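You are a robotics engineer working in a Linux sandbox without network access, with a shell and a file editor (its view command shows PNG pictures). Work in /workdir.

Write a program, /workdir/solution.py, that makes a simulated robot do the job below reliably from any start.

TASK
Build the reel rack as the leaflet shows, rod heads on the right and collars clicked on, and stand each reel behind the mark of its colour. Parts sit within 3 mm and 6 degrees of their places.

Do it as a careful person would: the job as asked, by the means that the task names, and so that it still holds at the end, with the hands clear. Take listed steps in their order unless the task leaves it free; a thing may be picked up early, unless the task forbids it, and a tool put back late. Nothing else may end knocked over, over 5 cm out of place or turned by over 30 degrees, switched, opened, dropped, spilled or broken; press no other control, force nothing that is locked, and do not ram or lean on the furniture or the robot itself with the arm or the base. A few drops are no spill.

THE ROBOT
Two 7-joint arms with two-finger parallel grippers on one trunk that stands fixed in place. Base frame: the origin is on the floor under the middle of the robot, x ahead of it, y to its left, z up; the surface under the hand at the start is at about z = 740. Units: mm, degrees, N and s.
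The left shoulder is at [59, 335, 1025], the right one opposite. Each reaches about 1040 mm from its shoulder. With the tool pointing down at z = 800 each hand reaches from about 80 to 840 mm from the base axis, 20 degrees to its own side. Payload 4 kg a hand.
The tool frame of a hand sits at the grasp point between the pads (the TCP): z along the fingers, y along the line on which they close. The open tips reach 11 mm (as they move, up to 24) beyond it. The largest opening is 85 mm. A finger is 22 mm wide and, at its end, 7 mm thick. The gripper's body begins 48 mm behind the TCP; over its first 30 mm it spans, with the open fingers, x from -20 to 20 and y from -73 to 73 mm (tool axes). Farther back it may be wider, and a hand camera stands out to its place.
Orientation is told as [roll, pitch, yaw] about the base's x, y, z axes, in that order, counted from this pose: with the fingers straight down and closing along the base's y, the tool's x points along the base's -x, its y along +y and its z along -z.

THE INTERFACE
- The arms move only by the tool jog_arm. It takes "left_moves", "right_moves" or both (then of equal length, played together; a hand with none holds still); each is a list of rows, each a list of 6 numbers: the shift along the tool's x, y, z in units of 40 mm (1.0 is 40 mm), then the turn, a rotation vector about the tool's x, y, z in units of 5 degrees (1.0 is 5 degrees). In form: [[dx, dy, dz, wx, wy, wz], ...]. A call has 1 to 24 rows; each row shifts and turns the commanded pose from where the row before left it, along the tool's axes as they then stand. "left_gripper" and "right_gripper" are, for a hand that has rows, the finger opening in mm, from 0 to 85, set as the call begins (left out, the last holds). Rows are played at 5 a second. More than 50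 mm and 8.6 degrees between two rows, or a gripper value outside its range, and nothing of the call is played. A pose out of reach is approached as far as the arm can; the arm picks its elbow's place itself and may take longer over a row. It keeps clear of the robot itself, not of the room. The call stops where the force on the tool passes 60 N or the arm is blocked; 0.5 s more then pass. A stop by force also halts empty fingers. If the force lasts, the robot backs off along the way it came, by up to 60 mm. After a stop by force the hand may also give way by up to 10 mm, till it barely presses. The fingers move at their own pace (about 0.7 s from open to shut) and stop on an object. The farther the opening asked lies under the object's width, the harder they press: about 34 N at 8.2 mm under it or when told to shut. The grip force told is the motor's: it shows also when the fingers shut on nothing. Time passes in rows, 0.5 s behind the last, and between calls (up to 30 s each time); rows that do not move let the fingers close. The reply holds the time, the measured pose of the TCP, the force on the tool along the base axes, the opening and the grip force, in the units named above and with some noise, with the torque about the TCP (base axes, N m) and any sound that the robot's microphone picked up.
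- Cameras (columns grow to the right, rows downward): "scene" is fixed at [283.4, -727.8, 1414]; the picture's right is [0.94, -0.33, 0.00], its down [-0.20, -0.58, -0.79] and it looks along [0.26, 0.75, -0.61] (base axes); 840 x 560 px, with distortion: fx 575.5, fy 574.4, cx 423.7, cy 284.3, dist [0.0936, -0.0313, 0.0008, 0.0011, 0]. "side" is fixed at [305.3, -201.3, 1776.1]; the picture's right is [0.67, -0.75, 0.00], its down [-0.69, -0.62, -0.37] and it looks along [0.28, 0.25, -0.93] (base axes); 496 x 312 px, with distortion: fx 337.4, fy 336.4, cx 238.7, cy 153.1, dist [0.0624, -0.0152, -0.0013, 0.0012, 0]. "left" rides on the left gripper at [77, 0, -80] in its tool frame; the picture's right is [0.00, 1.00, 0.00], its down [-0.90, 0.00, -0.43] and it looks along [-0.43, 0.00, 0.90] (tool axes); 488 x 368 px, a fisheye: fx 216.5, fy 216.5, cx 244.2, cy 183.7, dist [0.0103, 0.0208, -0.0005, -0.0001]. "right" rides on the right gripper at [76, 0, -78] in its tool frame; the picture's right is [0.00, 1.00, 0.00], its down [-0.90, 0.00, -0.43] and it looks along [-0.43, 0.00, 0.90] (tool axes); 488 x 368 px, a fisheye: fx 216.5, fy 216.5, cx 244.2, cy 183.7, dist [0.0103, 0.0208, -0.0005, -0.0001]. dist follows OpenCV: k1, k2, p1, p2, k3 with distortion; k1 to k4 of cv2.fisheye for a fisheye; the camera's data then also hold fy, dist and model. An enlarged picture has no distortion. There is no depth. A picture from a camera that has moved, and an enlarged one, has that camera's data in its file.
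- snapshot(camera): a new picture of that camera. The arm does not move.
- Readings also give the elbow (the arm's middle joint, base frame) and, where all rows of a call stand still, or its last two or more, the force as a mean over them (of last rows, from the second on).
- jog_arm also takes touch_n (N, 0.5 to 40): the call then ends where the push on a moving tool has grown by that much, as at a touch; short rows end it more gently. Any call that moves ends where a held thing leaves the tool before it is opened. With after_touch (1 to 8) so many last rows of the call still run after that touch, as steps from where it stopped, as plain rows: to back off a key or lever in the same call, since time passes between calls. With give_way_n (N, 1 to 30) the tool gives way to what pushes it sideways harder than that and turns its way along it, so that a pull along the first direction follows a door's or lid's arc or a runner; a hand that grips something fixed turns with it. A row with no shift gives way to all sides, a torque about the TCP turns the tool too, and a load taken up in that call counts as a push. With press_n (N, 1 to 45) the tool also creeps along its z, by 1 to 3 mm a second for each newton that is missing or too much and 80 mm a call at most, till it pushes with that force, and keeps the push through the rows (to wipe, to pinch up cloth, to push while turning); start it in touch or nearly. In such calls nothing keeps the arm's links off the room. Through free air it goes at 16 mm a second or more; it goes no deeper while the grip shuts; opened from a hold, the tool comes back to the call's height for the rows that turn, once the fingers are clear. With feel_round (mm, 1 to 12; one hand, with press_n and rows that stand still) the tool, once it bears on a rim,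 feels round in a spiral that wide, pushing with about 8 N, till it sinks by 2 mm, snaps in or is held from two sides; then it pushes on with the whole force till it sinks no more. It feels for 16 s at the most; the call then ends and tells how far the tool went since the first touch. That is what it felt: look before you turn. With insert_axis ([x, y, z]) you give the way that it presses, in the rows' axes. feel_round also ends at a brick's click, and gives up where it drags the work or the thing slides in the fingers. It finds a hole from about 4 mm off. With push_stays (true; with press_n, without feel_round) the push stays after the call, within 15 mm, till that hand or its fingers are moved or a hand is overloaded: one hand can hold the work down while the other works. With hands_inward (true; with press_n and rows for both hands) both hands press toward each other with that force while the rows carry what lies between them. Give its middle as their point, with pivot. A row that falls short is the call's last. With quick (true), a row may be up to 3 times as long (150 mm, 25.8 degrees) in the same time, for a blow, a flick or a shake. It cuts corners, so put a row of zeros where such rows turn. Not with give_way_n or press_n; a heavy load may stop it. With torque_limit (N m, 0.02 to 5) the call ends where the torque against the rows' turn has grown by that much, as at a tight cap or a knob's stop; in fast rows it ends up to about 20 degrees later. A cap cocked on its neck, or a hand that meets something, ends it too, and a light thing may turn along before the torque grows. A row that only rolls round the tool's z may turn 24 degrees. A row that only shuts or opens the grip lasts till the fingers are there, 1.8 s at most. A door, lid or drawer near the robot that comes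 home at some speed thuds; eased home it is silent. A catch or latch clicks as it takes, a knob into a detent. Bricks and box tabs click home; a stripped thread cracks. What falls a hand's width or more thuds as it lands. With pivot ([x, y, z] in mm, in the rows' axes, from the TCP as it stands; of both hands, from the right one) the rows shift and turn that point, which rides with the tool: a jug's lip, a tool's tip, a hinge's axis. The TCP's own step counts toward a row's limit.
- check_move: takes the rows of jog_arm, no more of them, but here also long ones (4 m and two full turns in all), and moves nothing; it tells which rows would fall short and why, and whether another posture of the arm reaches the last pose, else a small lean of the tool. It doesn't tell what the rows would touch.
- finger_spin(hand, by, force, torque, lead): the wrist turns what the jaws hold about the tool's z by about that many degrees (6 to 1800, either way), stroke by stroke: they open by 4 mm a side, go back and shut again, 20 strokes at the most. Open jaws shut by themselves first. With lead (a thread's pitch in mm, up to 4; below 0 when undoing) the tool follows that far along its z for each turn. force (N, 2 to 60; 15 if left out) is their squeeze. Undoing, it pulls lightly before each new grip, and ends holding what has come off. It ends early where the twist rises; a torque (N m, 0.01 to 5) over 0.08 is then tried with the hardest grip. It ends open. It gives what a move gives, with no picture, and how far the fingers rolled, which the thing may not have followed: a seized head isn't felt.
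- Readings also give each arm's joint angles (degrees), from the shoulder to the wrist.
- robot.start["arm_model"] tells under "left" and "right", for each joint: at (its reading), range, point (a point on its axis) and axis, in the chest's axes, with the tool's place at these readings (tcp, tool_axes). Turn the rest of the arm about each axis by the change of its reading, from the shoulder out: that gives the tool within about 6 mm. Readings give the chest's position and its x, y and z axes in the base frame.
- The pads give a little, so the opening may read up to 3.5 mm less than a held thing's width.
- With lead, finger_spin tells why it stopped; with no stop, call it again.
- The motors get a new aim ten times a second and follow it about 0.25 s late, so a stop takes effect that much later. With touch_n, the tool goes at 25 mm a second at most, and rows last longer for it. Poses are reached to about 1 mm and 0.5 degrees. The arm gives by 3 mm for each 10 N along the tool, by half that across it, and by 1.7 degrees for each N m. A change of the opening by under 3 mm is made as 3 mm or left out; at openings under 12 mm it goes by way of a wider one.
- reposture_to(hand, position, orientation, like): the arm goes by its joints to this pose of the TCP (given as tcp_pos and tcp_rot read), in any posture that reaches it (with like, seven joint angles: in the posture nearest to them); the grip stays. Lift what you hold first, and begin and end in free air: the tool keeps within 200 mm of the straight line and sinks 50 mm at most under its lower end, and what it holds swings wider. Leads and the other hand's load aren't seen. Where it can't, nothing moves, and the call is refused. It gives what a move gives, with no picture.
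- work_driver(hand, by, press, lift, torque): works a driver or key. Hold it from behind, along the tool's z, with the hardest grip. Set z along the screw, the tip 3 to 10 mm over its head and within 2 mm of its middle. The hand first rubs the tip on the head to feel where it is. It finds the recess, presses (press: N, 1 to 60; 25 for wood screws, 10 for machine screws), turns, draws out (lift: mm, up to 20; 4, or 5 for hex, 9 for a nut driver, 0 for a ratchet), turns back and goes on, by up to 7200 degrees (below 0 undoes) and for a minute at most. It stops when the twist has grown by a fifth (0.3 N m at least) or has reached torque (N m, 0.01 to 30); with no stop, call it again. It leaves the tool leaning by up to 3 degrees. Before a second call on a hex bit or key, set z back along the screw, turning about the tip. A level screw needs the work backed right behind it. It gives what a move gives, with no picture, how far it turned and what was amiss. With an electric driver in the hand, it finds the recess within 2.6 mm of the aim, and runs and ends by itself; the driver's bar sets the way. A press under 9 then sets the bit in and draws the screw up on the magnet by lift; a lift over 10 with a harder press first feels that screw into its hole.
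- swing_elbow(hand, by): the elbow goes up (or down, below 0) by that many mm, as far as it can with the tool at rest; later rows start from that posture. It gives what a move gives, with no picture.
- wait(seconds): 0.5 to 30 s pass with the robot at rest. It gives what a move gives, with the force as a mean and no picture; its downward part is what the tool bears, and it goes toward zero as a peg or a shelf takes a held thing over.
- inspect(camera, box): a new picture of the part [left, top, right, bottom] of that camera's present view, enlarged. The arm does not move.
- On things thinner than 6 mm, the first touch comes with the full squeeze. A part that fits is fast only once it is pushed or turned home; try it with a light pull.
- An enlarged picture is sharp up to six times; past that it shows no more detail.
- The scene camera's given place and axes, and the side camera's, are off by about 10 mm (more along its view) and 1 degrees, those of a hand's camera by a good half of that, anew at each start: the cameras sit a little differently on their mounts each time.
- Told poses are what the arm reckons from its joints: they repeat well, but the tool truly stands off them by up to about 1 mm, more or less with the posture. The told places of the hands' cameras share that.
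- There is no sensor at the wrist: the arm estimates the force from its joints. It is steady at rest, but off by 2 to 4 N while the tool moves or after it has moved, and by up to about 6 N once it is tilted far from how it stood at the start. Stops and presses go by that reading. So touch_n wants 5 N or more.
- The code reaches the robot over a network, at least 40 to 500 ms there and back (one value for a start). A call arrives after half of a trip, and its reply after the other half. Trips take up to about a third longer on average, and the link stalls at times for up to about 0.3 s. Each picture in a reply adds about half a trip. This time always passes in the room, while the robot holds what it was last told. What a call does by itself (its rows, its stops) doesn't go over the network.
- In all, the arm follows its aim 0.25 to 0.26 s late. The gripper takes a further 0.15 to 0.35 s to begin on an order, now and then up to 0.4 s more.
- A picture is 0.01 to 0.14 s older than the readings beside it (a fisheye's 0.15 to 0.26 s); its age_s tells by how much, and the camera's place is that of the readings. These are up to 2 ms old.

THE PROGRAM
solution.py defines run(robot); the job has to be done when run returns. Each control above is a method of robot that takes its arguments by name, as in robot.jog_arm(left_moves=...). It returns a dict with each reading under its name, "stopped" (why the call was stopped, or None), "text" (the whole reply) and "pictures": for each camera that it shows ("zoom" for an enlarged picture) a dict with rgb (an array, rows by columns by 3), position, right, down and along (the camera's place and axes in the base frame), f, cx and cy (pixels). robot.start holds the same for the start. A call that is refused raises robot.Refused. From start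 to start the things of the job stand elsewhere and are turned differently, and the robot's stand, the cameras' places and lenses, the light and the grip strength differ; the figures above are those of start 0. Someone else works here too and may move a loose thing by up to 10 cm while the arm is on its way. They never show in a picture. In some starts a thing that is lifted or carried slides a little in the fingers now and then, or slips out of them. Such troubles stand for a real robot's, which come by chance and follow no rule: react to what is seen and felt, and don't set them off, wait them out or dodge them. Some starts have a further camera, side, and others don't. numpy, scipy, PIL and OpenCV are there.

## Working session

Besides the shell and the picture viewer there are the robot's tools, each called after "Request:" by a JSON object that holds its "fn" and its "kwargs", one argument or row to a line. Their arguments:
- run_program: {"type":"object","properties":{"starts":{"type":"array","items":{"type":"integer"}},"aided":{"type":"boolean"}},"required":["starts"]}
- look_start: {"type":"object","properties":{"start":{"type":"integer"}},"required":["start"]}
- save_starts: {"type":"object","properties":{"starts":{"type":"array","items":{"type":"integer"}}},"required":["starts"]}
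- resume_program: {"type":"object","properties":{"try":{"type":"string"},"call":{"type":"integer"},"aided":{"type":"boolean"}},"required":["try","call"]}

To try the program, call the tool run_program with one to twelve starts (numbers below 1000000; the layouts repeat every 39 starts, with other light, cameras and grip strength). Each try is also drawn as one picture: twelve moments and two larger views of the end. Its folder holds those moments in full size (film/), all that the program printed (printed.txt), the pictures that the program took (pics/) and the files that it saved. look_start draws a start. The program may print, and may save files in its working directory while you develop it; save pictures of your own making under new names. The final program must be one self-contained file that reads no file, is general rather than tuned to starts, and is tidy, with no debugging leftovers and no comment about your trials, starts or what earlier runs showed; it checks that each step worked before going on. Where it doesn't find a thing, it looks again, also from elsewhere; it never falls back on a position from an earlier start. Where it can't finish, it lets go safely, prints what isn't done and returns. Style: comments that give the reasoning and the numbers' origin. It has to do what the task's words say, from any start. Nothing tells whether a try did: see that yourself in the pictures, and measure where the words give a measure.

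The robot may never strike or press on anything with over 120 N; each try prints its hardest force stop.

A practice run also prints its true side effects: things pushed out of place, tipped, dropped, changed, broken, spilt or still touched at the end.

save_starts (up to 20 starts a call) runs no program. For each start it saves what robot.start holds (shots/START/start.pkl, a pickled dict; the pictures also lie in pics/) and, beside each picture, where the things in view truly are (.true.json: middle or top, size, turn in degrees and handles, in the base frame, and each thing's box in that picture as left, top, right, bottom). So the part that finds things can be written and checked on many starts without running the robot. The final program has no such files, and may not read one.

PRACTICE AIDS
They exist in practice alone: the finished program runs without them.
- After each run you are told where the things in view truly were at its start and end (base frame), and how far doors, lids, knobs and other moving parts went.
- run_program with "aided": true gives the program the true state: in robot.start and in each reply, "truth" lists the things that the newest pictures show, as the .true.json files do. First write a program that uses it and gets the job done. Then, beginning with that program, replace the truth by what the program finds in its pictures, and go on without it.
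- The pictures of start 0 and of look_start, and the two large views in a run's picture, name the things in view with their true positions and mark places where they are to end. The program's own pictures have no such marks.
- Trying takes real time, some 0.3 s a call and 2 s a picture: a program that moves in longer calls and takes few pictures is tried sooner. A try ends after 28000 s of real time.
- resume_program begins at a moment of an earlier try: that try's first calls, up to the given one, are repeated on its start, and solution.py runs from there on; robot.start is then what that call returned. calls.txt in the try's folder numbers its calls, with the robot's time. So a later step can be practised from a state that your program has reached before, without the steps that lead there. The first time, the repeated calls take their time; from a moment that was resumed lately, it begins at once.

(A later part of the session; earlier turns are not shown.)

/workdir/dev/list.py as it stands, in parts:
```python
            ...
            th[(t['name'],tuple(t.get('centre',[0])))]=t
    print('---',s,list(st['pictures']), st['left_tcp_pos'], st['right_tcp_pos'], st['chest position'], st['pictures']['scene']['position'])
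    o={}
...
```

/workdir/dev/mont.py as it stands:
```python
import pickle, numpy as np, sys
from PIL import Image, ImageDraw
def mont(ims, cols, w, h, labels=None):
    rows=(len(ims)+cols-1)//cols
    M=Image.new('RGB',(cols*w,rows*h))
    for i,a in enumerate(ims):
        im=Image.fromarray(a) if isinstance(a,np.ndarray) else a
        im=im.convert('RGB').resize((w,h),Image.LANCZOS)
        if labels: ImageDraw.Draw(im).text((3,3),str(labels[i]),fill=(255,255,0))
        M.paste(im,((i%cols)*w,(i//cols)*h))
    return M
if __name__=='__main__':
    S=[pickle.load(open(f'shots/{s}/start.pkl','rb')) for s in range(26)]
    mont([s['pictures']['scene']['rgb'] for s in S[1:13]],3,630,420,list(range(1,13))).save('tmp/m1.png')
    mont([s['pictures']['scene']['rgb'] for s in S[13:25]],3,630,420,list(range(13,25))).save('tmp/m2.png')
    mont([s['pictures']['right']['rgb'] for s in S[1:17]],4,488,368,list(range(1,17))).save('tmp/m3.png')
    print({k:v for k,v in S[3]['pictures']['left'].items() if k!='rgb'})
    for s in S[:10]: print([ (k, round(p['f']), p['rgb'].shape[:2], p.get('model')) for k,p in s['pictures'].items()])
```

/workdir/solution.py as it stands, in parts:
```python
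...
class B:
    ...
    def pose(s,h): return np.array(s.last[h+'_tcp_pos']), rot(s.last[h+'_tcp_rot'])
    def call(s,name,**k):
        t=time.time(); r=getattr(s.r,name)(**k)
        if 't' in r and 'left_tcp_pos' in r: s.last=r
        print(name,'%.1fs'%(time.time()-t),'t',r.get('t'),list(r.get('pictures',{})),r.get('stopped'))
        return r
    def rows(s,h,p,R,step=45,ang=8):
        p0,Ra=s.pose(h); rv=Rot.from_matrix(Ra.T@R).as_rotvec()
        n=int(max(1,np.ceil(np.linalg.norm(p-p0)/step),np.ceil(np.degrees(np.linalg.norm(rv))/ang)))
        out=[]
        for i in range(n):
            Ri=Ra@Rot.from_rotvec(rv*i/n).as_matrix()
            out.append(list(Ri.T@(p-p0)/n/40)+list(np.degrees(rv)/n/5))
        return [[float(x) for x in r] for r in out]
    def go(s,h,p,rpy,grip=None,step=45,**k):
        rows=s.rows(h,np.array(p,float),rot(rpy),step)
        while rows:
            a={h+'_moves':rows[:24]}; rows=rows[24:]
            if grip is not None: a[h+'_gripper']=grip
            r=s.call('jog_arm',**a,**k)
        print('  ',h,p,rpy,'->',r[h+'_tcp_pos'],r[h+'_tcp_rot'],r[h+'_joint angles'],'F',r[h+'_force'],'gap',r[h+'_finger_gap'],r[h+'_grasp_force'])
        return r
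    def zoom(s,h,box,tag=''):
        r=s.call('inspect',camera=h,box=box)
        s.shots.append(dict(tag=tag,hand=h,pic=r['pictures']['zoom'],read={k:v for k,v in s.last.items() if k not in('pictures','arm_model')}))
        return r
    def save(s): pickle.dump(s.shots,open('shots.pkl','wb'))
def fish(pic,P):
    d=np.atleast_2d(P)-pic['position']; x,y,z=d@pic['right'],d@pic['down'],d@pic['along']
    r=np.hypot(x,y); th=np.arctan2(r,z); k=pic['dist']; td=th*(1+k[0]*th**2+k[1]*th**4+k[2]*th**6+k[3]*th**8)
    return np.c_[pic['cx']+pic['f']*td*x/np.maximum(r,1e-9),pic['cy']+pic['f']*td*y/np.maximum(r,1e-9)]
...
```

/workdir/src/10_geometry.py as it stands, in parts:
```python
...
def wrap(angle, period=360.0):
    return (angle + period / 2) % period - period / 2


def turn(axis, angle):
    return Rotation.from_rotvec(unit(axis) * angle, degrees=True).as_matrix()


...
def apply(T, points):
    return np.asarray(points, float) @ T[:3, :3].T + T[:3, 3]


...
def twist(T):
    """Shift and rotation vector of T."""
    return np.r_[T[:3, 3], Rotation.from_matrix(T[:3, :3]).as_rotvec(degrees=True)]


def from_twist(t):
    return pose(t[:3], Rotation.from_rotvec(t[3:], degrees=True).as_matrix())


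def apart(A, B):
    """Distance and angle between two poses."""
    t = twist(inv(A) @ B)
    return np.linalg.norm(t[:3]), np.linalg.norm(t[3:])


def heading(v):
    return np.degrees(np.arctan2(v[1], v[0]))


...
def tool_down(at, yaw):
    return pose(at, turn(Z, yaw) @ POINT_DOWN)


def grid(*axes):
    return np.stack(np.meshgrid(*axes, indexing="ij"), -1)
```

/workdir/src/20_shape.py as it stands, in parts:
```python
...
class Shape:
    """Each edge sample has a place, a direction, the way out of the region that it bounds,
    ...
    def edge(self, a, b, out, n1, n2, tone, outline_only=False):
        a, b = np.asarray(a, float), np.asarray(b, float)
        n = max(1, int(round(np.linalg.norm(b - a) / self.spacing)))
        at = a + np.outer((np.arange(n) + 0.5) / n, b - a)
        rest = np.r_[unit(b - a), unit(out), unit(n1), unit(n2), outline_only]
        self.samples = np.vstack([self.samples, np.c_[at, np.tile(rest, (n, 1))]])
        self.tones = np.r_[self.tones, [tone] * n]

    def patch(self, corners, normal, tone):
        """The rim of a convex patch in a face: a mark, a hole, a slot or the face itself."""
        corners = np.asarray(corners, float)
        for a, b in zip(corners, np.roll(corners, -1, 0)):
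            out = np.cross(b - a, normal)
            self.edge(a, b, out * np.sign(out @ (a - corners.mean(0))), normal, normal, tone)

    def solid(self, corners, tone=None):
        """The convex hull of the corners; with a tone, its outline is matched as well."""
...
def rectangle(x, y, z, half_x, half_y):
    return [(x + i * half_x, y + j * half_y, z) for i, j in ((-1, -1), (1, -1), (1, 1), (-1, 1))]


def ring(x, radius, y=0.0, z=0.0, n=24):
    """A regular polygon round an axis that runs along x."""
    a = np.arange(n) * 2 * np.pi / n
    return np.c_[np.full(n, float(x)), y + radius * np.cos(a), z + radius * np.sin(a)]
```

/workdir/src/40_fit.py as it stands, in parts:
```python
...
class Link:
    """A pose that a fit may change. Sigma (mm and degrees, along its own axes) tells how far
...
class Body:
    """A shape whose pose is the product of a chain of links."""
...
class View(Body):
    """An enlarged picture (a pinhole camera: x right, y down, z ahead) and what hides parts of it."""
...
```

```bash
cd /workdir; for d in $(ls -d runs/* | tail -2); do echo $d; stat -c '%y %n' $d/solution.py $d/printed.txt; cut -c1-220 $d/printed.txt; done; python3 -c "
import sys,glob; sys.path.insert(0,'dev')
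from mont import *
S=sum([pickle.load(open(d+'/shots.pkl','rb')) for d in sorted(glob.glob('runs/*'))[-2:]],[])
S=[S[i] for i in (0,1,2,3,6,7,10)]
mont([(255*(s['pic']['rgb']/255)**.6).astype('u1') for s in S],4,488,488).save('tmp/a.png')"
```

```text
runs/006_start0
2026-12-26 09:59:14.341044828 +0000 runs/006_start0/solution.py
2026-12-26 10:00:12.188366690 +0000 runs/006_start0/printed.txt
   right [400, -300, 900] [0, 0, -90] -> [399.9, -300.5, 900.0] [-0.2, -0.1, -90.0] [-15.4, 18.3, -25.3, 117.4, 10.7, 46.7, 73.8] F [-0.2, 1.7, -0.2] gap 85.2 0.0
wait 4.3 [399.9, -300.0, 900.2] [-0.2, -0.2, -89.8] F [-0.2, 1.4, 0.4] [-0.02, 1.22, 0.37] M [-0.26, -0.09, -0.07] 85.2 0.1 []
wait 5.6 [399.8, -300.0, 900.1] [-0.2, -0.2, -89.9] F [0.0, 1.2, 0.4] [-0.03, 1.23, 0.35] M [-0.23, -0.08, -0.07] 85.2 0.1 []
step 0 6.5 [399.8, -300.0, 900.1] [-0.2, -0.2, -89.9] F [-0.2, 1.2, 0.5] [0.0, 1.24, 0.37] M [-0.24, -0.1, -0.07] 85.2 0.0 []
step 0.2 7.5 [399.8, -300.0, 900.1] [-0.2, -0.2, -89.9] F [0.0, 1.2, 0.2] None M [-0.23, -0.08, -0.06] 85.2 0.0 []
step 0.2 8.5 [399.8, -300.0, 900.1] [-0.2, -0.2, -89.9] F [0.0, 1.4, 0.4] None M [-0.25, -0.07, -0.08] 85.2 0.1 []
step 0.2 9.4 [399.9, -299.5, 899.5] [-0.2, -0.2, -89.8] F [-0.3, 0.7, -0.4] None M [-0.12, -0.09, -0.17] 85.2 0.0 []
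step -0.3 10.4 [400.0, -299.6, 899.7] [-0.2, -0.2, -89.9] F [-0.7, 0.8, -0.3] None M [-0.14, -0.12, -0.17] 85.2 0.1 []
step -0.3 11.3 [400.0, -300.4, 899.4] [-0.2, -0.1, -89.8] F [-0.6, 1.0, 0.2] None M [-0.17, -0.15, -0.12] 85.2 0.1 []
step 1 12.3 [400.5, -299.1, 898.8] [-0.2, -0.2, -89.9] F [-0.6, 0.3, 0.3] None M [-0.08, -0.14, -0.13] 85.2 0.0 []
step -1 13.2 [400.1, -300.1, 899.7] [-0.2, -0.1, -89.9] F [-0.2, -0.6, -1.1] None M [0.07, -0.08, -0.19] 85.2 0.1 []
turn 0.2 14.2 [399.1, -299.8, 899.9] [0.0, 0.3, -90.3] F [-0.2, -0.1, 0.8] None M [-0.05, 0.0, -0.15] 85.2 0.0 []
turn 0.2 15.1 [399.5, -299.9, 900.1] [-0.5, 0.5, -90.4] F [-0.5, 0.1, -1.3] None M [-0.05, -0.08, -0.08] 85.2 0.0 []
turn -0.4 16.1 [399.1, -299.7, 899.8] [0.0, 0.3, -90.3] F [-0.4, -0.3, -1.6] None M [0.04, -0.16, -0.11] 85.2 0.0 []
40 17.0 [399.5, -259.5, 900.3] [-0.1, -0.1, -90.1] F [-0.4, -0.2, -1.1] None M [0.03, -0.15, -0.16] 85.2 0.1 []
0 18.0 [399.3, -260.1, 900.3] [-0.1, 0.1, -90.1] F [-0.5, 0.0, -1.4] [-0.38, -0.29, -1.32] M [0.04, -0.1, -0.17] 85.2 0.1 []
0 19.0 [399.3, -260.1, 900.3] [-0.1, 0.0, -90.1] F [-0.2, -0.3, -1.4] [-0.37, -0.29, -1.34] M [0.09, -0.07, -0.17] 85.2 0.2 []
back 20.3 [399.7, -300.1, 900.1] [-0.1, 0.1, -90.1] F [0.3, 1.7, -1.6] [0.06, 1.05, -1.1] M [-0.33, 0.0, -0.1] 85.2 0.1 []
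   right [400, -300, 800] [0, 0, -90] -> [400.0, -299.5, 800.3] [-0.1, -0.1, -90.2] [-8.5, 30.7, -18.0, 124.5, 20.0, 27.7, 64.8] F [-1.6, 0.9, -0.2] gap 0.0 27.1
jog_arm STOPPED stopped in row 9 (right hand): the force on the tool changed by as much as was asked; the commanded pose now lies on the row's line, as far along as the tool got
touch 24.7 [400.0, -299.7, 764.0] [-0.2, -0.1, -90.1] F [-0.5, 0.1, 1.8] None M [0.0, -0.09, 0.04] 0.0 27.7 []
wait 26.0 [400.0, -299.9, 764.0] [-0.2, -0.1, -90.1] F [-0.5, 0.1, 0.8] [-0.46, 0.14, 0.66] M [-0.03, -0.1, 0.06] 0.0 26.7 []
1 down 27.3 [400.0, -299.9, 764.0] [-0.1, -0.1, -90.1] F [-0.8, -0.2, 2.9] [-0.8, -0.22, 2.97] M [-0.01, -0.09, 0.07] 0.0 27.3 []
1 down 28.7 [400.0, -299.9, 763.9] [-0.1, -0.1, -90.1] F [-1.2, -0.4, 5.6] [-1.28, -0.3, 5.63] M [0.01, -0.08, 0.06] 0.0 27.6 []
1 down 30.1 [400.0, -299.9, 763.9] [-0.1, -0.1, -90.1] F [-1.7, -0.4, 8.1] [-1.76, -0.37, 8.21] M [0.01, -0.07, 0.05] 0.0 27.2 []
0 31.2 [400.0, -299.9, 763.9] [-0.1, -0.1, -90.1] F [-1.8, -0.5, 8.2] [-1.71, -0.41, 8.15] M [0.01, -0.08, 0.06] 0.0 27.1 []
5 up 32.6 [400.3, -300.1, 765.9] [-0.1, -0.1, -90.2] F [-0.8, -0.6, -0.6] [-0.73, -0.48, -0.52] M [0.01, -0.17, -0.08] 0.0 27.1 []
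5 up 33.9 [399.7, -300.2, 770.5] [-0.1, -0.1, -90.2] F [-0.5, -0.3, -2.3] [-0.59, -0.4, -2.07] M [-0.04, -0.12, -0.12] 0.0 27.3 []
jog_arm STOPPED stopped in row 9 (right hand): the force on the tool changed by as much as was asked; the commanded pose now lies on the row's line, as far along as the tool got
touch slow 36.5 [400.4, -299.7, 763.9] [-0.2, -0.1, -90.1] F [-1.1, 0.3, 0.2] None M [-0.08, -0.21, -0.04] 0.0 27.3 []
wait 37.8 [400.5, -299.8, 763.9] [-0.2, -0.1, -90.1] F [-1.1, 0.4, -0.1] [-1.14, 0.38, 0.02] M [-0.11, -0.21, -0.05] 0.0 27.1 []
   right [450, -150, 930] [0, 0, -90] -> [448.9, -150.0, 930.7] [0.3, -0.2, -89.8] [7.7, 25.2, -24.2, 99.5, 12.3, 57.6, 53.7] F [-0.3, 0.2, -1.8] gap 20.0 0.1
   left [450, 200, 950] [0, 0, 130] -> [450.0, 199.9, 950.2] [0.1, -0.1, 129.9] [16.9, 19.8, -1.8, 101.1, 0.7, 59.2, 31.1] F [-0.6, 0.9, 1.1] gap 85.2 0.0
   left [450, 200, 950] [0, 0, 270] -> [449.7, 200.2, 951.2] [0.1, -0.1, -89.8] [39.5, 20.5, 28.7, 102.1, -11.3, 60.2, -96.8] F [-0.2, 0.8, 0.6] gap 85.2 0.1
   left [450, 120, 900] [0, -50, 270] -> [450.2, 119.7, 899.7] [0.3, -49.6, -90.6] [2.3, 34.1, 8.7, 116.4, -66.8, 61.9, -33.3] F [-0.6, 0.9, 0.7] gap 85.2 0.0
   right [450, -150, 930] [0, 0, -180] -> [449.5, -150.2, 929.8] [-0.2, -0.2, 179.9] [22.4, 23.4, -2.8, 99.8, 1.0, 57.0, -25.6] F [-1.0, 0.2, -1.9] gap 20.0 0.2
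   right [450, -150, 930] [0, 0, -180] -> [450.6, -150.4, 929.8] [0.0, 0.3, -179.9] [22.6, 23.3, -2.7, 100.0, 1.4, 56.5, -25.8] F [-1.3, 0.3, -1.3] gap 0.0 26.9
runs/006_start6
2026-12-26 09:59:14.699182634 +0000 runs/006_start6/solution.py
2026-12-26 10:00:24.050715138 +0000 runs/006_start6/printed.txt
   right [np.float64(520.8681765679287), np.float64(-83.6588680979983), 900] [0, 0, -115.0] -> [521.2, -83.8, 900.2] [-0.2, 0.2, -115.3] [12.0, 39.5, -27.5, 82.5, 19.0, 62.7, 21.9] F [1.0, -0.2, -0.1] gap 18.0 0.1
   right [np.float64(520.8681765679287), np.float64(-83.6588680979983), 820] [0, 0, -115.0] -> [520.1, -83.3, 820.2] [0.2, -0.3, -114.8] [13.9, 45.4, -24.5, 87.6, 22.4, 52.0, 19.3] F [0.5, -1.7, 1.6] gap 18.0 0.0
   right [np.float64(520.8681765679287), np.float64(-83.6588680979983), 788] [0, 0, -115.0] -> [520.9, -84.2, 787.6] [0.2, -0.2, -114.8] [13.6, 48.6, -24.9, 88.8, 25.5, 48.3, 17.0] F [1.0, -1.1, 1.2] gap 18.0 0.1
down 8.2 [521.1, -84.3, 788.0] [0.3, -0.2, -114.8] F [1.2, -1.1, 1.1] [1.01, -1.08, 1.02] M [0.31, 0.21, 0.0] 18.0 0.0 []
shut 10.1 [521.1, -84.0, 788.6] [0.2, 0.3, -114.9] F [-0.8, 0.7, 2.1] [0.0, -0.22, 1.54] M [0.17, -0.04, -0.02] 10.1 40.3 []
up 11.6 [521.9, -85.0, 797.5] [0.0, 0.0, -114.8] F [0.7, -0.1, -5.0] [0.75, -0.71, -4.87] M [-0.12, -0.45, 0.09] 10.1 39.7 []
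[{'name': 'reel rack base', 'centre': [440.0, -52.0, 771.0], 'size': [186.0, 149.0, 46.0], 'yaw': -25.0, 'tilt': 1, 'foot_top_z': [747.0, 796.0]}]
up 13.8 [522.0, -84.8, 807.9] [0.0, 0.0, -114.8] F [0.6, -0.7, -5.5] [0.73, -0.67, -5.03] M [-0.01, -0.39, -0.04] 10.1 40.1 []
[{'name': 'reel rack base', 'centre': [440.0, -52.0, 781.0], 'size': [186.0, 149.0, 46.0], 'yaw': -25.0, 'tilt': 1, 'foot_top_z': [757.0, 806.0]}]
up 16.1 [521.5, -84.6, 817.6] [0.0, 0.0, -114.8] F [0.7, -0.9, -4.9] [0.63, -0.97, -4.9] M [-0.08, -0.29, -0.09] 10.1 39.7 []
[{'name': 'reel rack base', 'centre': [440.0, -52.0, 791.0], 'size': [186.0, 149.0, 46.0], 'yaw': -25.0, 'tilt': 1, 'foot_top_z': [766.0, 816.0]}]
jog_arm STOPPED stopped in row 7 (right hand): the force on the tool changed by as much as was asked; the commanded pose now lies on the row's line, as far along as the tool got
down 19.1 [522.4, -84.9, 788.8] [-0.5, 0.2, -114.7] F [1.5, -1.4, -1.8] None M [0.37, 0.37, 0.15] 10.1 40.3 []
   right [np.float64(520.8681765679287), np.float64(-83.6588680979983), 850] [0, 0, -115.0] -> [520.7, -84.0, 849.4] [0.1, 0.2, -115.2] [12.2, 43.2, -27.0, 86.3, 22.1, 55.7, 19.4] F [0.7, -0.3, -0.6] gap 17.6 0.1
   right [np.float64(439.0), np.float64(-51.0), 850] [0, 0, -115.0] -> [438.5, -51.4, 850.3] [-0.1, -0.1, -114.9] [18.7, 37.8, -27.2, 97.1, 21.3, 50.4, 10.4] F [1.4, -0.8, 1.4] gap 65.9 0.1
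   right [np.float64(439.0), np.float64(-51.0), 780] [0, 0, -115.0] -> [439.5, -50.7, 780.1] [-0.1, -0.1, -114.8] [21.3, 44.6, -23.3, 99.9, 25.0, 40.9, 7.4] F [1.6, -0.9, 0.0] gap 65.9 0.1
   right [np.float64(439.0), np.float64(-51.0), 769.5] [0, 0, -115.0] -> [439.2, -50.8, 769.2] [-0.1, -0.1, -114.8] [21.7, 45.6, -22.6, 100.4, 25.7, 39.2, 6.8] F [1.6, -1.4, 0.6] gap 65.9 0.1
down 26.8 [439.2, -50.8, 769.2] [-0.1, -0.1, -114.8] F [1.6, -1.4, 0.6] None M [0.15, 0.39, 0.04] 65.9 0.1 []
shut 28.9 [439.2, -51.1, 770.2] [0.1, 0.0, -114.7] F [3.2, -1.6, 3.9] [3.04, -1.73, 1.59] M [0.5, 1.07, 0.4] 60.5 39.3 []
up 30.5 [439.0, -51.5, 779.1] [0.3, -0.1, -114.8] F [1.4, -2.6, -7.1] [1.24, -2.58, -6.78] M [0.23, 0.43, -0.17] 60.5 39.3 []
[{'name': 'reel rack base', 'centre': [439.0, -52.0, 772.0], 'size': [186.0, 149.0, 46.0], 'yaw': -25.0, 'tilt': 0, 'foot_top_z': [749.0, 795.0]}]
up 32.7 [438.8, -51.6, 789.1] [0.3, -0.1, -114.8] F [1.5, -2.4, -6.4] [1.44, -2.59, -6.29] M [0.33, 0.31, 0.01] 60.5 39.4 []
[{'name': 'reel rack base', 'centre': [438.0, -52.0, 782.0], 'size': [186.0, 149.0, 46.0], 'yaw': -25.0, 'tilt': 0, 'foot_top_z': [759.0, 805.0]}]
up 35.0 [438.5, -51.5, 799.3] [0.3, -0.1, -114.8] F [1.4, -2.3, -7.0] [1.32, -2.3, -6.59] M [0.28, 0.17, -0.01] 60.5 39.1 []
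[{'name': 'reel rack base', 'centre': [438.0, -52.0, 792.0], 'size': [186.0, 149.0, 46.0], 'yaw': -25.0, 'tilt': 0, 'foot_top_z': [769.0, 815.0]}]
   right [400, -130, 799] [0, 0, -115.0] -> [399.5, -129.4, 799.0] [-0.1, 0.2, -115.3] [13.2, 36.0, -24.1, 114.8, 24.9, 34.1, 10.7] F [-0.5, 0.3, -5.1] gap 60.5 39.6
jog_arm STOPPED stopped in row 7 (right hand): the force on the tool changed by as much as was asked; the commanded pose now lies on the row's line, as far along as the tool got
down 39.7 [399.2, -129.8, 770.2] [0.1, 0.1, -115.3] F [1.0, -1.3, -6.0] None M [0.19, 0.3, 0.01] 60.5 39.5 []
   right [400, -130, 900] [0, 0, -115.0] -> [399.8, -129.8, 899.4] [0.1, 0.0, -115.2] [7.7, 25.4, -30.9, 108.3, 16.6, 50.7, 17.9] F [1.0, -0.5, 0.9] gap 65.9 0.0
```

View /workdir/tmp/a.png

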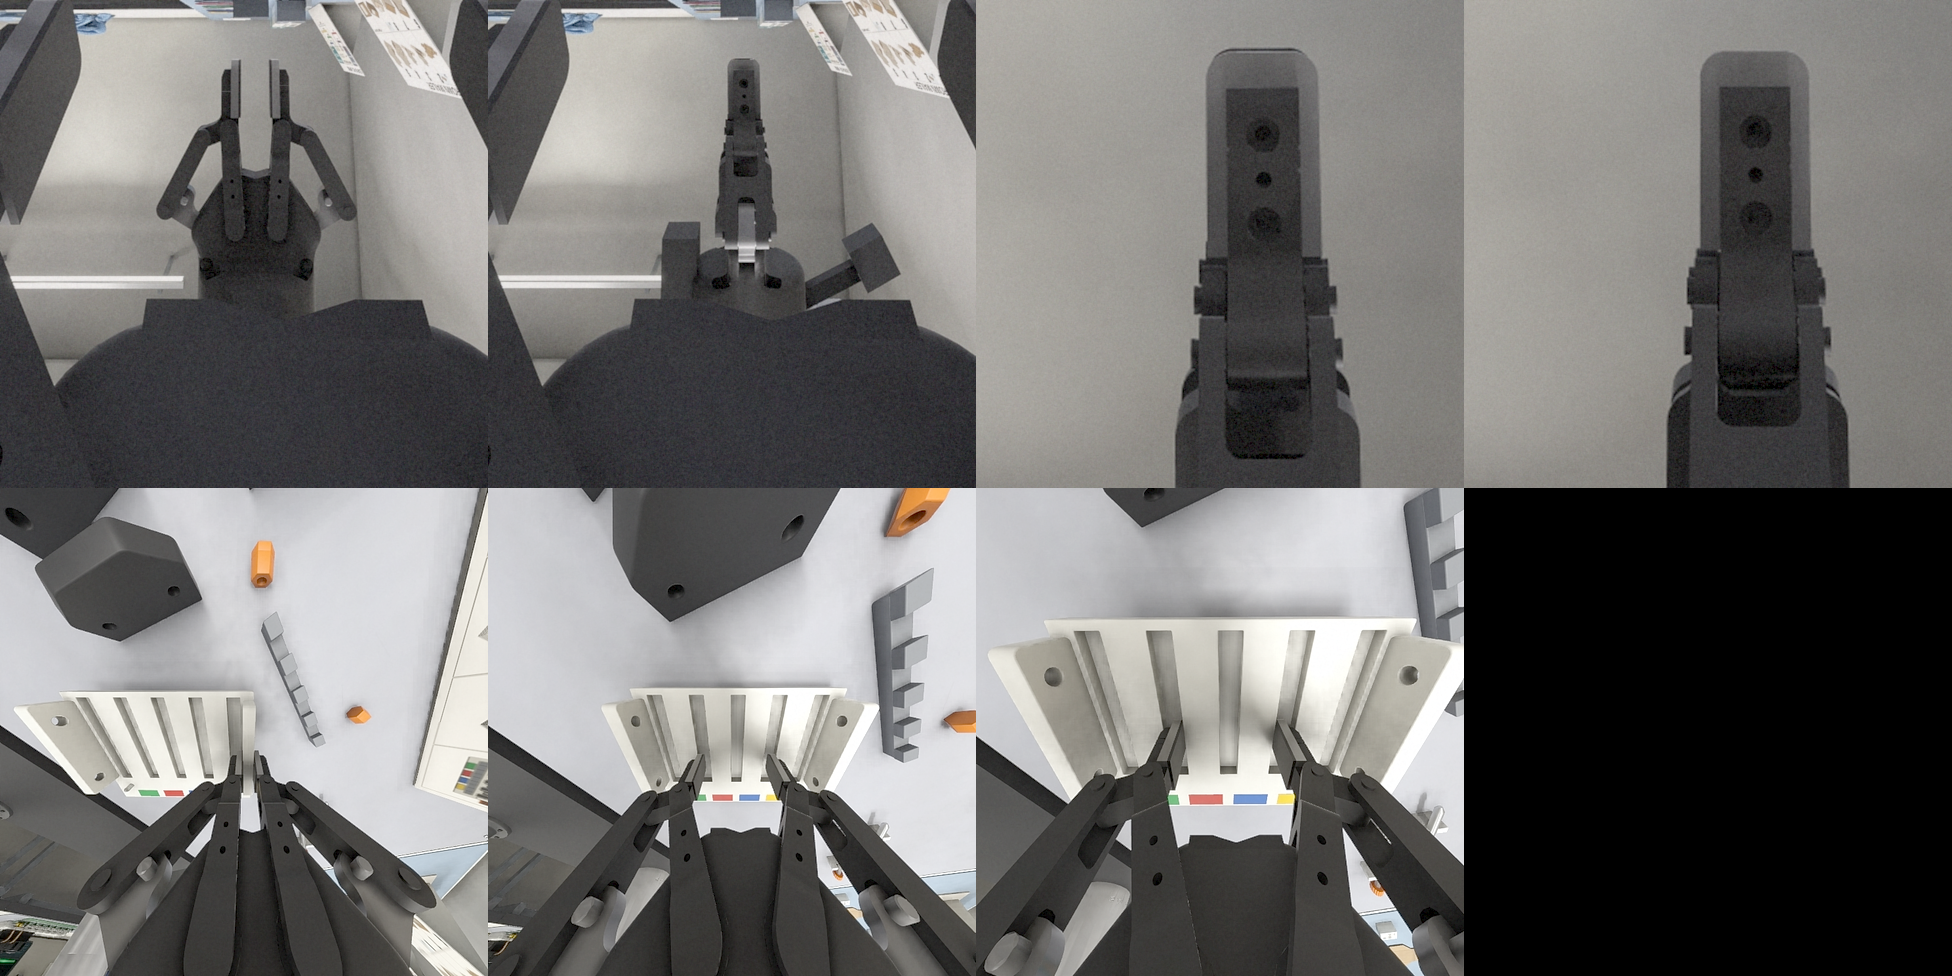

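```bash
cd /workdir
cat > src/30_parts.py <<'EOF'


# ----------------------------------------------------------------------------
# The kit and the hand. Sizes were measured by fitting these shapes to close pictures.
# ----------------------------------------------------------------------------

TABLE = 740.0  # the table top's height, from the task's description

# The rack's axes: x to the right and y to the back, seen with the marks in front; the origin lies
# on the table under the middle slot.
PLATE_TOP, SLOT_FLOOR, WALL_TOP, WALL_OUTSIDE = 18.0, 10.0, 46.0, 93.0
PITCH = 36.7                                   # from slot to slot, and from mark to mark
SLOTS = PITCH * np.arange(-2, 3)
BAYS = PITCH * np.arange(-1.5, 2)
MARK_Y, PEG_Y, PEG_TOP = -82.7, -66.0, 28.3
HOLE_Y, HOLE_Z, HOLE_RADIUS = 34.0, 35.0, 4.4
DIVIDER_HEIGHT = 62.0
ROD_RADIUS, ROD_LENGTH, HEAD_RADIUS, HEAD_LENGTH, ROD_REST_Z = 4.0, 197.5, 9.0, 19.5, 18.0
COLLAR_LENGTH, COLLAR_RADIUS, COLLAR_FLAT = 16.6, 10.0, 8.65
GUIDE_HEIGHT, TOOTH = 20.0, 16.5
REEL_RADIUS, REEL_WIDTH, TOTE_FLOOR = 51.0, 20.0, 2.0
COLOURS = ("green", "red", "blue", "yellow")


def make_base():
    shape = Shape(4.0)
    shape.solid(box([-93, 93], [-91, 58], [3, PLATE_TOP]))
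    shape.patch(rectangle(0, -16.5, PLATE_TOP, 93, 74.5), Z, "light")
    for x in SLOTS:
        shape.patch(rectangle(x, 0, PLATE_TOP, 6.6, 52.65), Z, "dark")
    for x in BAYS:
        shape.patch(rectangle(x, MARK_Y, PLATE_TOP, 13.9, 6.35), Z, "colour")
    for side in (-1, 1):
        shape.solid(box([side * 83.1, side * WALL_OUTSIDE], [-50, 50], [PLATE_TOP, WALL_TOP]))
        for x, out in ((side * 83.1, -side * X), (side * WALL_OUTSIDE, side * X)):
            shape.edge((x, -46, WALL_TOP), (x, 46, WALL_TOP), out, Z, Z, "light")
            for y in (-HOLE_Y, HOLE_Y):
                shape.patch(ring(x, HOLE_RADIUS, y, HOLE_Z, 12), out, "dark")
    return shape


def make_divider():
    """x across its thickness, y along it, z up from the middle of its foot."""
    shape = Shape(3.0)
    outline = [(52, 0), (52, 37.5), (51.5, 39.6), (50.2, 41.4), (27.5, 60.7), (25.9, 61.7), (24, DIVIDER_HEIGHT)]
    shape.solid([(x, side * y, z) for x in (-6, 6) for side in (-1, 1) for y, z in outline], "dark")
    return shape


def make_rod():
    """x from under the head to the tip."""
    shape = Shape(2.5)
    shape.solid([ring(-HEAD_LENGTH, HEAD_RADIUS), ring(0, HEAD_RADIUS)], "orange")
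    shape.solid([ring(-1, ROD_RADIUS), ring(ROD_LENGTH - 6, ROD_RADIUS), ring(ROD_LENGTH, 2.0)], "steel")
    return shape


def make_collar():
    """x along its axis toward the open end; two of its six corners point along y."""
    shape = Shape(1.5)
    shape.solid([ring(side * COLLAR_LENGTH / 2, COLLAR_RADIUS, n=6) for side in (-1, 1)], "orange")
    return shape


def make_guide():
    """x along it, z up from the middle of its foot; it has a tooth before each divider."""
    shape = Shape(3.0)
    shape.solid(box([-82.2, 82.2], [-7.1, 7.1], [0, 11.5]), "dark")
    for x in SLOTS:
        shape.solid(box([x - TOOTH / 2, x + TOOTH / 2], [-7.1, 7.1], [11, GUIDE_HEIGHT]))
        shape.patch(rectangle(x, 0, GUIDE_HEIGHT, TOOTH / 2, 7.1), Z, "any")
    return shape


def make_reel(colour):
    """x along its axis: two coloured flanges with the black tape between them."""
    shape = Shape(4.0)
    for side in (-1, 1):
        shape.solid([ring(side * x, REEL_RADIUS, n=48) for x in (REEL_WIDTH / 2 - 2, REEL_WIDTH / 2)], colour)
    shape.solid([ring(side * 8, 46.0) for side in (-1, 1)])
    return shape


SHAPES = {"base": make_base(), "divider": make_divider(), "rod": make_rod(), "collar": make_collar(),
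          "guide": make_guide(), **{colour: make_reel(colour) for colour in COLOURS}}


def finger_tip(gap):
    """How far the tips reach beyond the TCP: each finger swings on a 57.5 mm link, 11 mm at full opening."""
    return np.sqrt(57.5 ** 2 - (gap / 2 - 5.6) ** 2) - 33.3


def hand_blocks(gap):
    """The hand in the tool's axes, as the corners of convex blocks."""
    tip, pad = finger_tip(gap), gap / 2
    blocks = []
    for side in (-1, 1):
        blocks += [box([-11, 11], side * np.array([pad, pad + 7]), [tip - 38, tip]),
                   box([-7.5, 7.5], side * np.array([pad + 7, pad + 13.5]), [tip - 42, tip - 7]),
                   np.r_[box([-14, 14], side * np.array([pad, pad + 14]), [tip - 38]),
                         box([-14, 14], [side * (pad + 32)], [tip - 47]),
                         box([-20, 20], side * np.array([5, 73]), [-85, -72])]]
    return blocks + [box([-20, 20], [-22, 22], [-75, -48]),      # palm
                     box([-62, 42], [-44, 44], [-300, -68]),     # body and wrist
                     box([42, 110], [-25, 25], [-220, -62])]     # camera


def make_hand(gap):
    shape = Shape()
    for block in hand_blocks(gap)[:-1]:
        shape.solid(block)
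    return shape
EOF
cat > src/60_hand.py <<'EOF'


# ----------------------------------------------------------------------------
# Moving the hands and taking pictures
# ----------------------------------------------------------------------------

ROW_SHIFT, ROW_TURN, MAX_ROWS = 40.0, 5.0, 24  # the units and the limit of jog_arm's rows
FAST, CARRY, SLOW = 45.0, 28.0, 5.0            # mm a row: empty, loaded, and near things
TURN_STEP = 8.0                                # degrees a row; 8.6 are allowed
WRIST_BEHIND_TCP = 310.0                       # from the arm's model
WRIST_REACH = 705.0                            # upper arm and forearm make 735: keep off the stretched arm
SEAM = 25.0                                    # how far to keep from the ends of the last joint's turn
ARM_ERROR = [0.6, 0.6, 0.6, 0.07, 0.07, 0.07]  # how far a tool truly stands off its told pose


class Setback(Exception):
    """A step did not go as planned and has to be looked at again."""


def camera_pose(picture):
    axes = np.column_stack([picture[key] for key in ("right", "down", "along")])
    return pose(picture["position"], Rotation.from_matrix(axes).as_matrix())


def lean_and_yaw(T):
    """A tool's axes as a yaw of the upright tool, followed by a lean (a rotation vector)."""
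    lean = Rotation.align_vectors(T[:3, 2], -Z)[0]
    return lean.as_rotvec(degrees=True), heading(-lean.inv().apply(T[:3, 0]))


class Hand:
    def __init__(self, rig, name):
        self.rig, self.name = rig, name
        self.side = 1 if name == "left" else -1
        start = rig.reading
        self.shoulder = np.add(start["chest position"], start["arm_model"][name]["point"][1])
        self.lens = start["pictures"][name]
        self.told_mount = inv(self.T) @ camera_pose(self.lens)
        self.mount = Link(self.told_mount)
        self.aim = self.T  # the commanded pose: rows count from it, and the robot doesn't tell it

    def read(self, key):
        return np.array(self.rig.reading[f"{self.name}_{key}"], float)

    @property
    def T(self):
        return pose(self.read("tcp_pos"), Rotation.from_euler("xyz", self.read("tcp_rot"), True).as_matrix() @ POINT_DOWN)

    @property
    def gap(self):
        return float(self.read("finger_gap"))

    def stretch(self, T):
        return np.linalg.norm(T[:3, 3] - WRIST_BEHIND_TCP * T[:3, 2] - self.shoulder)

    def winding(self, T):
        """The tool's yaw from the arm's own direction. With the elbow up, the last joint's range
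        covers 5 to 355 degrees of it: the camera can't be swung through the shoulder's side."""
        return (lean_and_yaw(T)[1] - heading(T[:3, 3] - self.shoulder)) % 360

    def can_take(self, T):
        return self.stretch(T) <= WRIST_REACH and SEAM <= self.winding(T) <= 360 - SEAM

    def within_reach(self, T, pivot):
        """T leaned about the pivot, wrist toward the shoulder, just as far as the reach needs."""
        axis = np.cross(Z, self.shoulder - pivot)
        for angle in range(0, 46, 3):
            leaned = pose(pivot, turn(axis, angle)) @ pose(-np.asarray(pivot)) @ T
            if self.stretch(leaned) <= WRIST_REACH:
                break
        return leaned

    def path(self, goals, step):
        """One pose a row through the goals, the wrist turning the way that its range allows."""
        poses, here = [], self.aim
        by_joint = 180 - self.side * self.read("joint angles")[6]
        winding = by_joint + wrap(self.winding(here) - by_joint)
        for goal in goals:
            (lean0, yaw0), (lean1, yaw1) = lean_and_yaw(here), lean_and_yaw(goal)
            swing = wrap(heading(goal[:3, 3] - self.shoulder) - heading(here[:3, 3] - self.shoulder))
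            spin = wrap(yaw1 - yaw0)
            if abs(spin) > 5 or abs(swing) > 5:
                spin = self.winding(goal) - winding + swing
            winding += spin - swing
            shift = goal[:3, 3] - here[:3, 3]
            angle = np.hypot(spin, np.linalg.norm(lean1 - lean0)) * 1.04
            n = int(max(1, np.ceil(np.linalg.norm(shift) / step), np.ceil(angle / min(TURN_STEP, step))))
            if len(poses) > 1 and step > 2 * SLOW:
                poses.append(here)  # a still row, so that the lagging arm doesn't cut the corner
            for s in np.arange(1, n + 1) / n:
                lean = Rotation.from_rotvec(lean0 + s * (lean1 - lean0), degrees=True).as_matrix()
                poses.append(pose(here[:3, 3] + s * shift, lean @ turn(Z, yaw0 + s * spin) @ POINT_DOWN))
            here = goal
        return poses

    def move(self, *goals, step=FAST, grip=None, rest=0, **options):
        """Goes through the goals and rests for so many rows. Tells whether a touch ended the move."""
        poses = self.path(goals, step)
        poses += [poses[-1] if poses else self.aim] * rest
        return self.rig.play({self: poses}, {self: grip}, **options)

    def set_grip(self, gap):
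        self.move(grip=gap, rest=1)  # a lone still row lasts till the fingers are there

    def resync(self, share=1.0):
        """Takes the measured pose for the commanded one; the joints' friction makes it only so good."""
        self.aim = self.aim @ from_twist(share * twist(inv(self.aim) @ self.T))

    def settle(self, goal, point=(0, 0, 0), tolerance=0.35):
        """Goes to the goal, and makes up for friction till a point in the tool's axes is close to it."""
        self.move(goal, step=2 * SLOW, rest=1)
        for _ in range(3):
            if np.linalg.norm(apply(self.T, point) - apply(goal, point), axis=-1).max() < tolerance:
                break
            self.resync(0.7)
            self.move(goal, rest=1)

    def body(self, link=None):
        return Body(make_hand(self.gap), link or Link(self.T))

    def photograph(self, points, margin=10.0):
        """An enlarged picture of these points and the margin round them."""
        seen = apply(inv(self.T @ self.mount.T), points).reshape(-1, 3)
        seen = seen[:, None] + margin * np.array([X, -X, Y, -Y])
        flat = (seen[..., :2] / np.maximum(seen[..., 2:], 1.0)).reshape(-1, 2).clip(-1.3, 1.3)
        corners = grid(*np.c_[flat.min(0), flat.max(0)])
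        lens = self.lens
        K = np.array([[lens["f"], 0, lens["cx"]], [0, lens["fy"], lens["cy"]], [0, 0, 1]])
        pixels = cv2.fisheye.distortPoints(corners, K, np.asarray(lens["dist"], float))
        # inspect gives the square round the box's undistorted corners, so the inner box is enough.
        low = np.array([pixels[0, :, 0].max(), pixels[:, 0, 1].max()])
        high = np.array([pixels[1, :, 0].min(), pixels[:, 1, 1].min()])
        size = np.array(lens["rgb"].shape[1::-1])
        low = np.clip(low, 0, size - 30)
        high = np.clip(high, low + 30, size)
        picture = self.rig.call("inspect", camera=self.name, box=[int(v) for v in (*low, *np.ceil(high))])["pictures"]["zoom"]
        tool = Link(camera_pose(picture) @ inv(self.told_mount))
        return View(picture, [tool, self.mount], [self.body(tool)])


class Rig:
    """Both hands and the robot's latest reading."""

    def __init__(self, robot):
        self.robot, self.reading = robot, robot.start
        self.left, self.right = Hand(self, "left"), Hand(self, "right")

    def other(self, hand):
        return self.right if hand is self.left else self.left

    def call(self, control, **arguments):
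        reply = getattr(self.robot, control)(**arguments)
        if "left_tcp_pos" in reply:
            self.reading = reply
        return reply

    def play(self, paths, grips=None, pressing=False, **options):
        """Plays the hands' paths together. Tells whether a touch ended them; any other stop is a setback."""
        count = max(len(poses) for poses in paths.values())
        paths = {hand: [hand.aim] + poses + [(poses or [hand.aim])[-1]] * (count - len(poses))
                 for hand, poses in paths.items()}
        for first in range(0, count, MAX_ROWS):
            arguments = dict(options)
            for hand, poses in paths.items():
                part = poses[first:first + MAX_ROWS + 1]
                steps = np.array([twist(inv(a) @ b) for a, b in zip(part, part[1:])])
                arguments[f"{hand.name}_moves"] = (steps / np.repeat([ROW_SHIFT, ROW_TURN], 3)).round(5).tolist()
                if grips and grips.get(hand) is not None:
                    arguments[f"{hand.name}_gripper"] = float(np.clip(grips[hand], 0, 85))
                hand.aim = part[-1]
            stopped = self.call("jog_arm", **arguments)["stopped"]
            if stopped:
                touched = "touch_n" in options and "as much as was asked" in stopped
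                for hand, poses in paths.items():
                    hand.aim = nearest_on(poses[first:first + MAX_ROWS + 1], hand.T) if touched else hand.T
                if touched:
                    return True
                raise Setback(stopped)
        for hand in paths:
            shift, angle = apart(hand.aim, hand.T)
            if not pressing:
                hand.resync(1.0 if shift > 2.5 or angle > 1.0 else 0.3)
                if shift > 12 or angle > 5:
                    raise Setback(f"the {hand.name} hand fell {shift:.0f} mm and {angle:.0f} degrees short")
        return False

    def move_both(self, left, right, step=FAST, grips=None, rest=0, **options):
        paths = {self.left: self.left.path(left, step), self.right: self.right.path(right, step)}
        longest = max(paths.values(), key=len)
        longest += longest[-1:] * rest
        return self.play(paths, grips, **options)


def nearest_on(poses, T):
    """The pose on a path that lies nearest to T: after a touch, the commanded pose is there."""
    best = []
    for a, b in zip(poses, poses[1:]):
        way = b[:3, 3] - a[:3, 3]
        s = np.clip((T[:3, 3] - a[:3, 3]) @ way / max(way @ way, 1e-9), 0, 1)
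        best.append(a @ from_twist(s * twist(inv(a) @ b)))
    return min(best, key=lambda P: np.linalg.norm(P[:3, 3] - T[:3, 3]))
EOF
cat > dev/hooks.py <<'EOF'


# ---- development hooks (never part of the final file) ----
import pickle as _pk, time as _tm, os as _os, traceback as _tb
_os.environ['OMP_NUM_THREADS']='1'; cv2.setNumThreads(1)
np.set_printoptions(precision=2,suppress=True,linewidth=200)
_log=open('log.txt','w',buffering=1); _state=dict(n=0,truth={},rig=None,pic=None)
def LOG(*a):
    r=_state['rig']; print('[%d %.0fs]'%(_state['n'],r.reading.get('t',0) if r else 0),*a,file=_log)
_call=Rig.call
def _call2(self,control,**k):
    _state['rig']=self; r=_call(self,control,**k); _state['n']+=1
    if control=='inspect': _state['pic']=r['pictures']['zoom']; _state['tr']=r.get('truth')
    else:
        hs=[h for h in('left','right') if h+'_moves' in k or k.get('hand')==h] or ['left','right']
        LOG(control,{a:(len(b) if 'moves' in a else b) for a,b in k.items()},*['%s %s %s F%s g%.1f/%.0f q%s'%(h[0],r[h+'_tcp_pos'],r[h+'_tcp_rot'],r[h+'_force'],r[h+'_finger_gap'],r[h+'_grasp_force'],[round(x) for x in r[h+'_joint angles']]) for h in hs if h+'_tcp_pos' in r],
            (r['stopped'] or '')[:110],*[l for l in r['text'].split('\n') if not l.startswith(('left','right','chest','t:','stopped'))])
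    return r
Rig.call=_call2
_photo=Hand.photograph
def _photo2(self,*a,**k):
    v=_photo(self,*a,**k); import sys
    tag='/'.join(sys._getframe(i).f_code.co_name for i in (3,2,1)); v.n=_state['n']
    d=dict(_state['pic'],tool=v.chain[0].T.copy(),mount=self.mount.T.copy(),gap=self.gap,hand=self.name,tag=tag,truth=_state['tr'],other=(self.rig.other(self).T,self.rig.other(self).gap))
    d.pop('rgb'); _os.makedirs('v',exist_ok=True); _pk.dump(d,open('v/%03d.pkl'%_state['n'],'wb')); cv2.imwrite('v/%03d.png'%_state['n'],_state['pic']['rgb'][...,::-1])
    LOG('photo',self.name,tag,'f=%d'%d['f']); return v
Hand.photograph=_photo2
def true_things(robot_start):
    return robot_start.get('truth',[])
EOF
cat > dev/exp_survey.py <<'EOF'
PIXEL_CENTRE=0.5
def run(robot):
    rig=Rig(robot); L,R=rig.left,rig.right
    def st(h,y): return tool_down([540,h.side*(y+80),1040],90*h.side)
    def shot(h):
        c=(h.T@h.mount.T)[:3,3]
        h.photograph(box([270,850],[c[1]-140*h.side,c[1]+260*h.side],[TABLE]),0)
    rig.move_both([st(L,50)],[st(R,290)],rest=1); shot(L); shot(R)
    rig.move_both([st(L,290)],[st(R,50)],rest=1); shot(L); shot(R)
    tr=[t for t in robot.start['truth'] if 'base' in t['name']][0]; c=np.array(tr['centre'])
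    for h in (R,L):
        o=rig.other(h); o.move(tool_down([380,o.side*430,1040],90*o.side))
        az=heading(c-h.shoulder)
        for w in (90,180,270)[::h.side]:
            T=h.within_reach(tool_down([c[0],c[1],TABLE+175],az+w)@pose([-45,0,0]),c)
            h.move(T,rest=1); h.photograph(c+box([-100,100],[-100,100],[0]),10)
    print('cpu',_tm.process_time())
EOF
cat > dev/build.sh <<'EOF'
#!/bin/bash
# build.sh [extra dev files...]: no argument gives the final file
cd /workdir; if [ $# -eq 0 ]; then cat src/*.py > solution.py; else cat src/*.py dev/hooks.py "$@" > solution.py; fi
python3 -m py_compile solution.py && wc -l solution.py
EOF
chmod +x dev/build.sh; dev/build.sh dev/exp_survey.py
```

```text
672 solution.py
```

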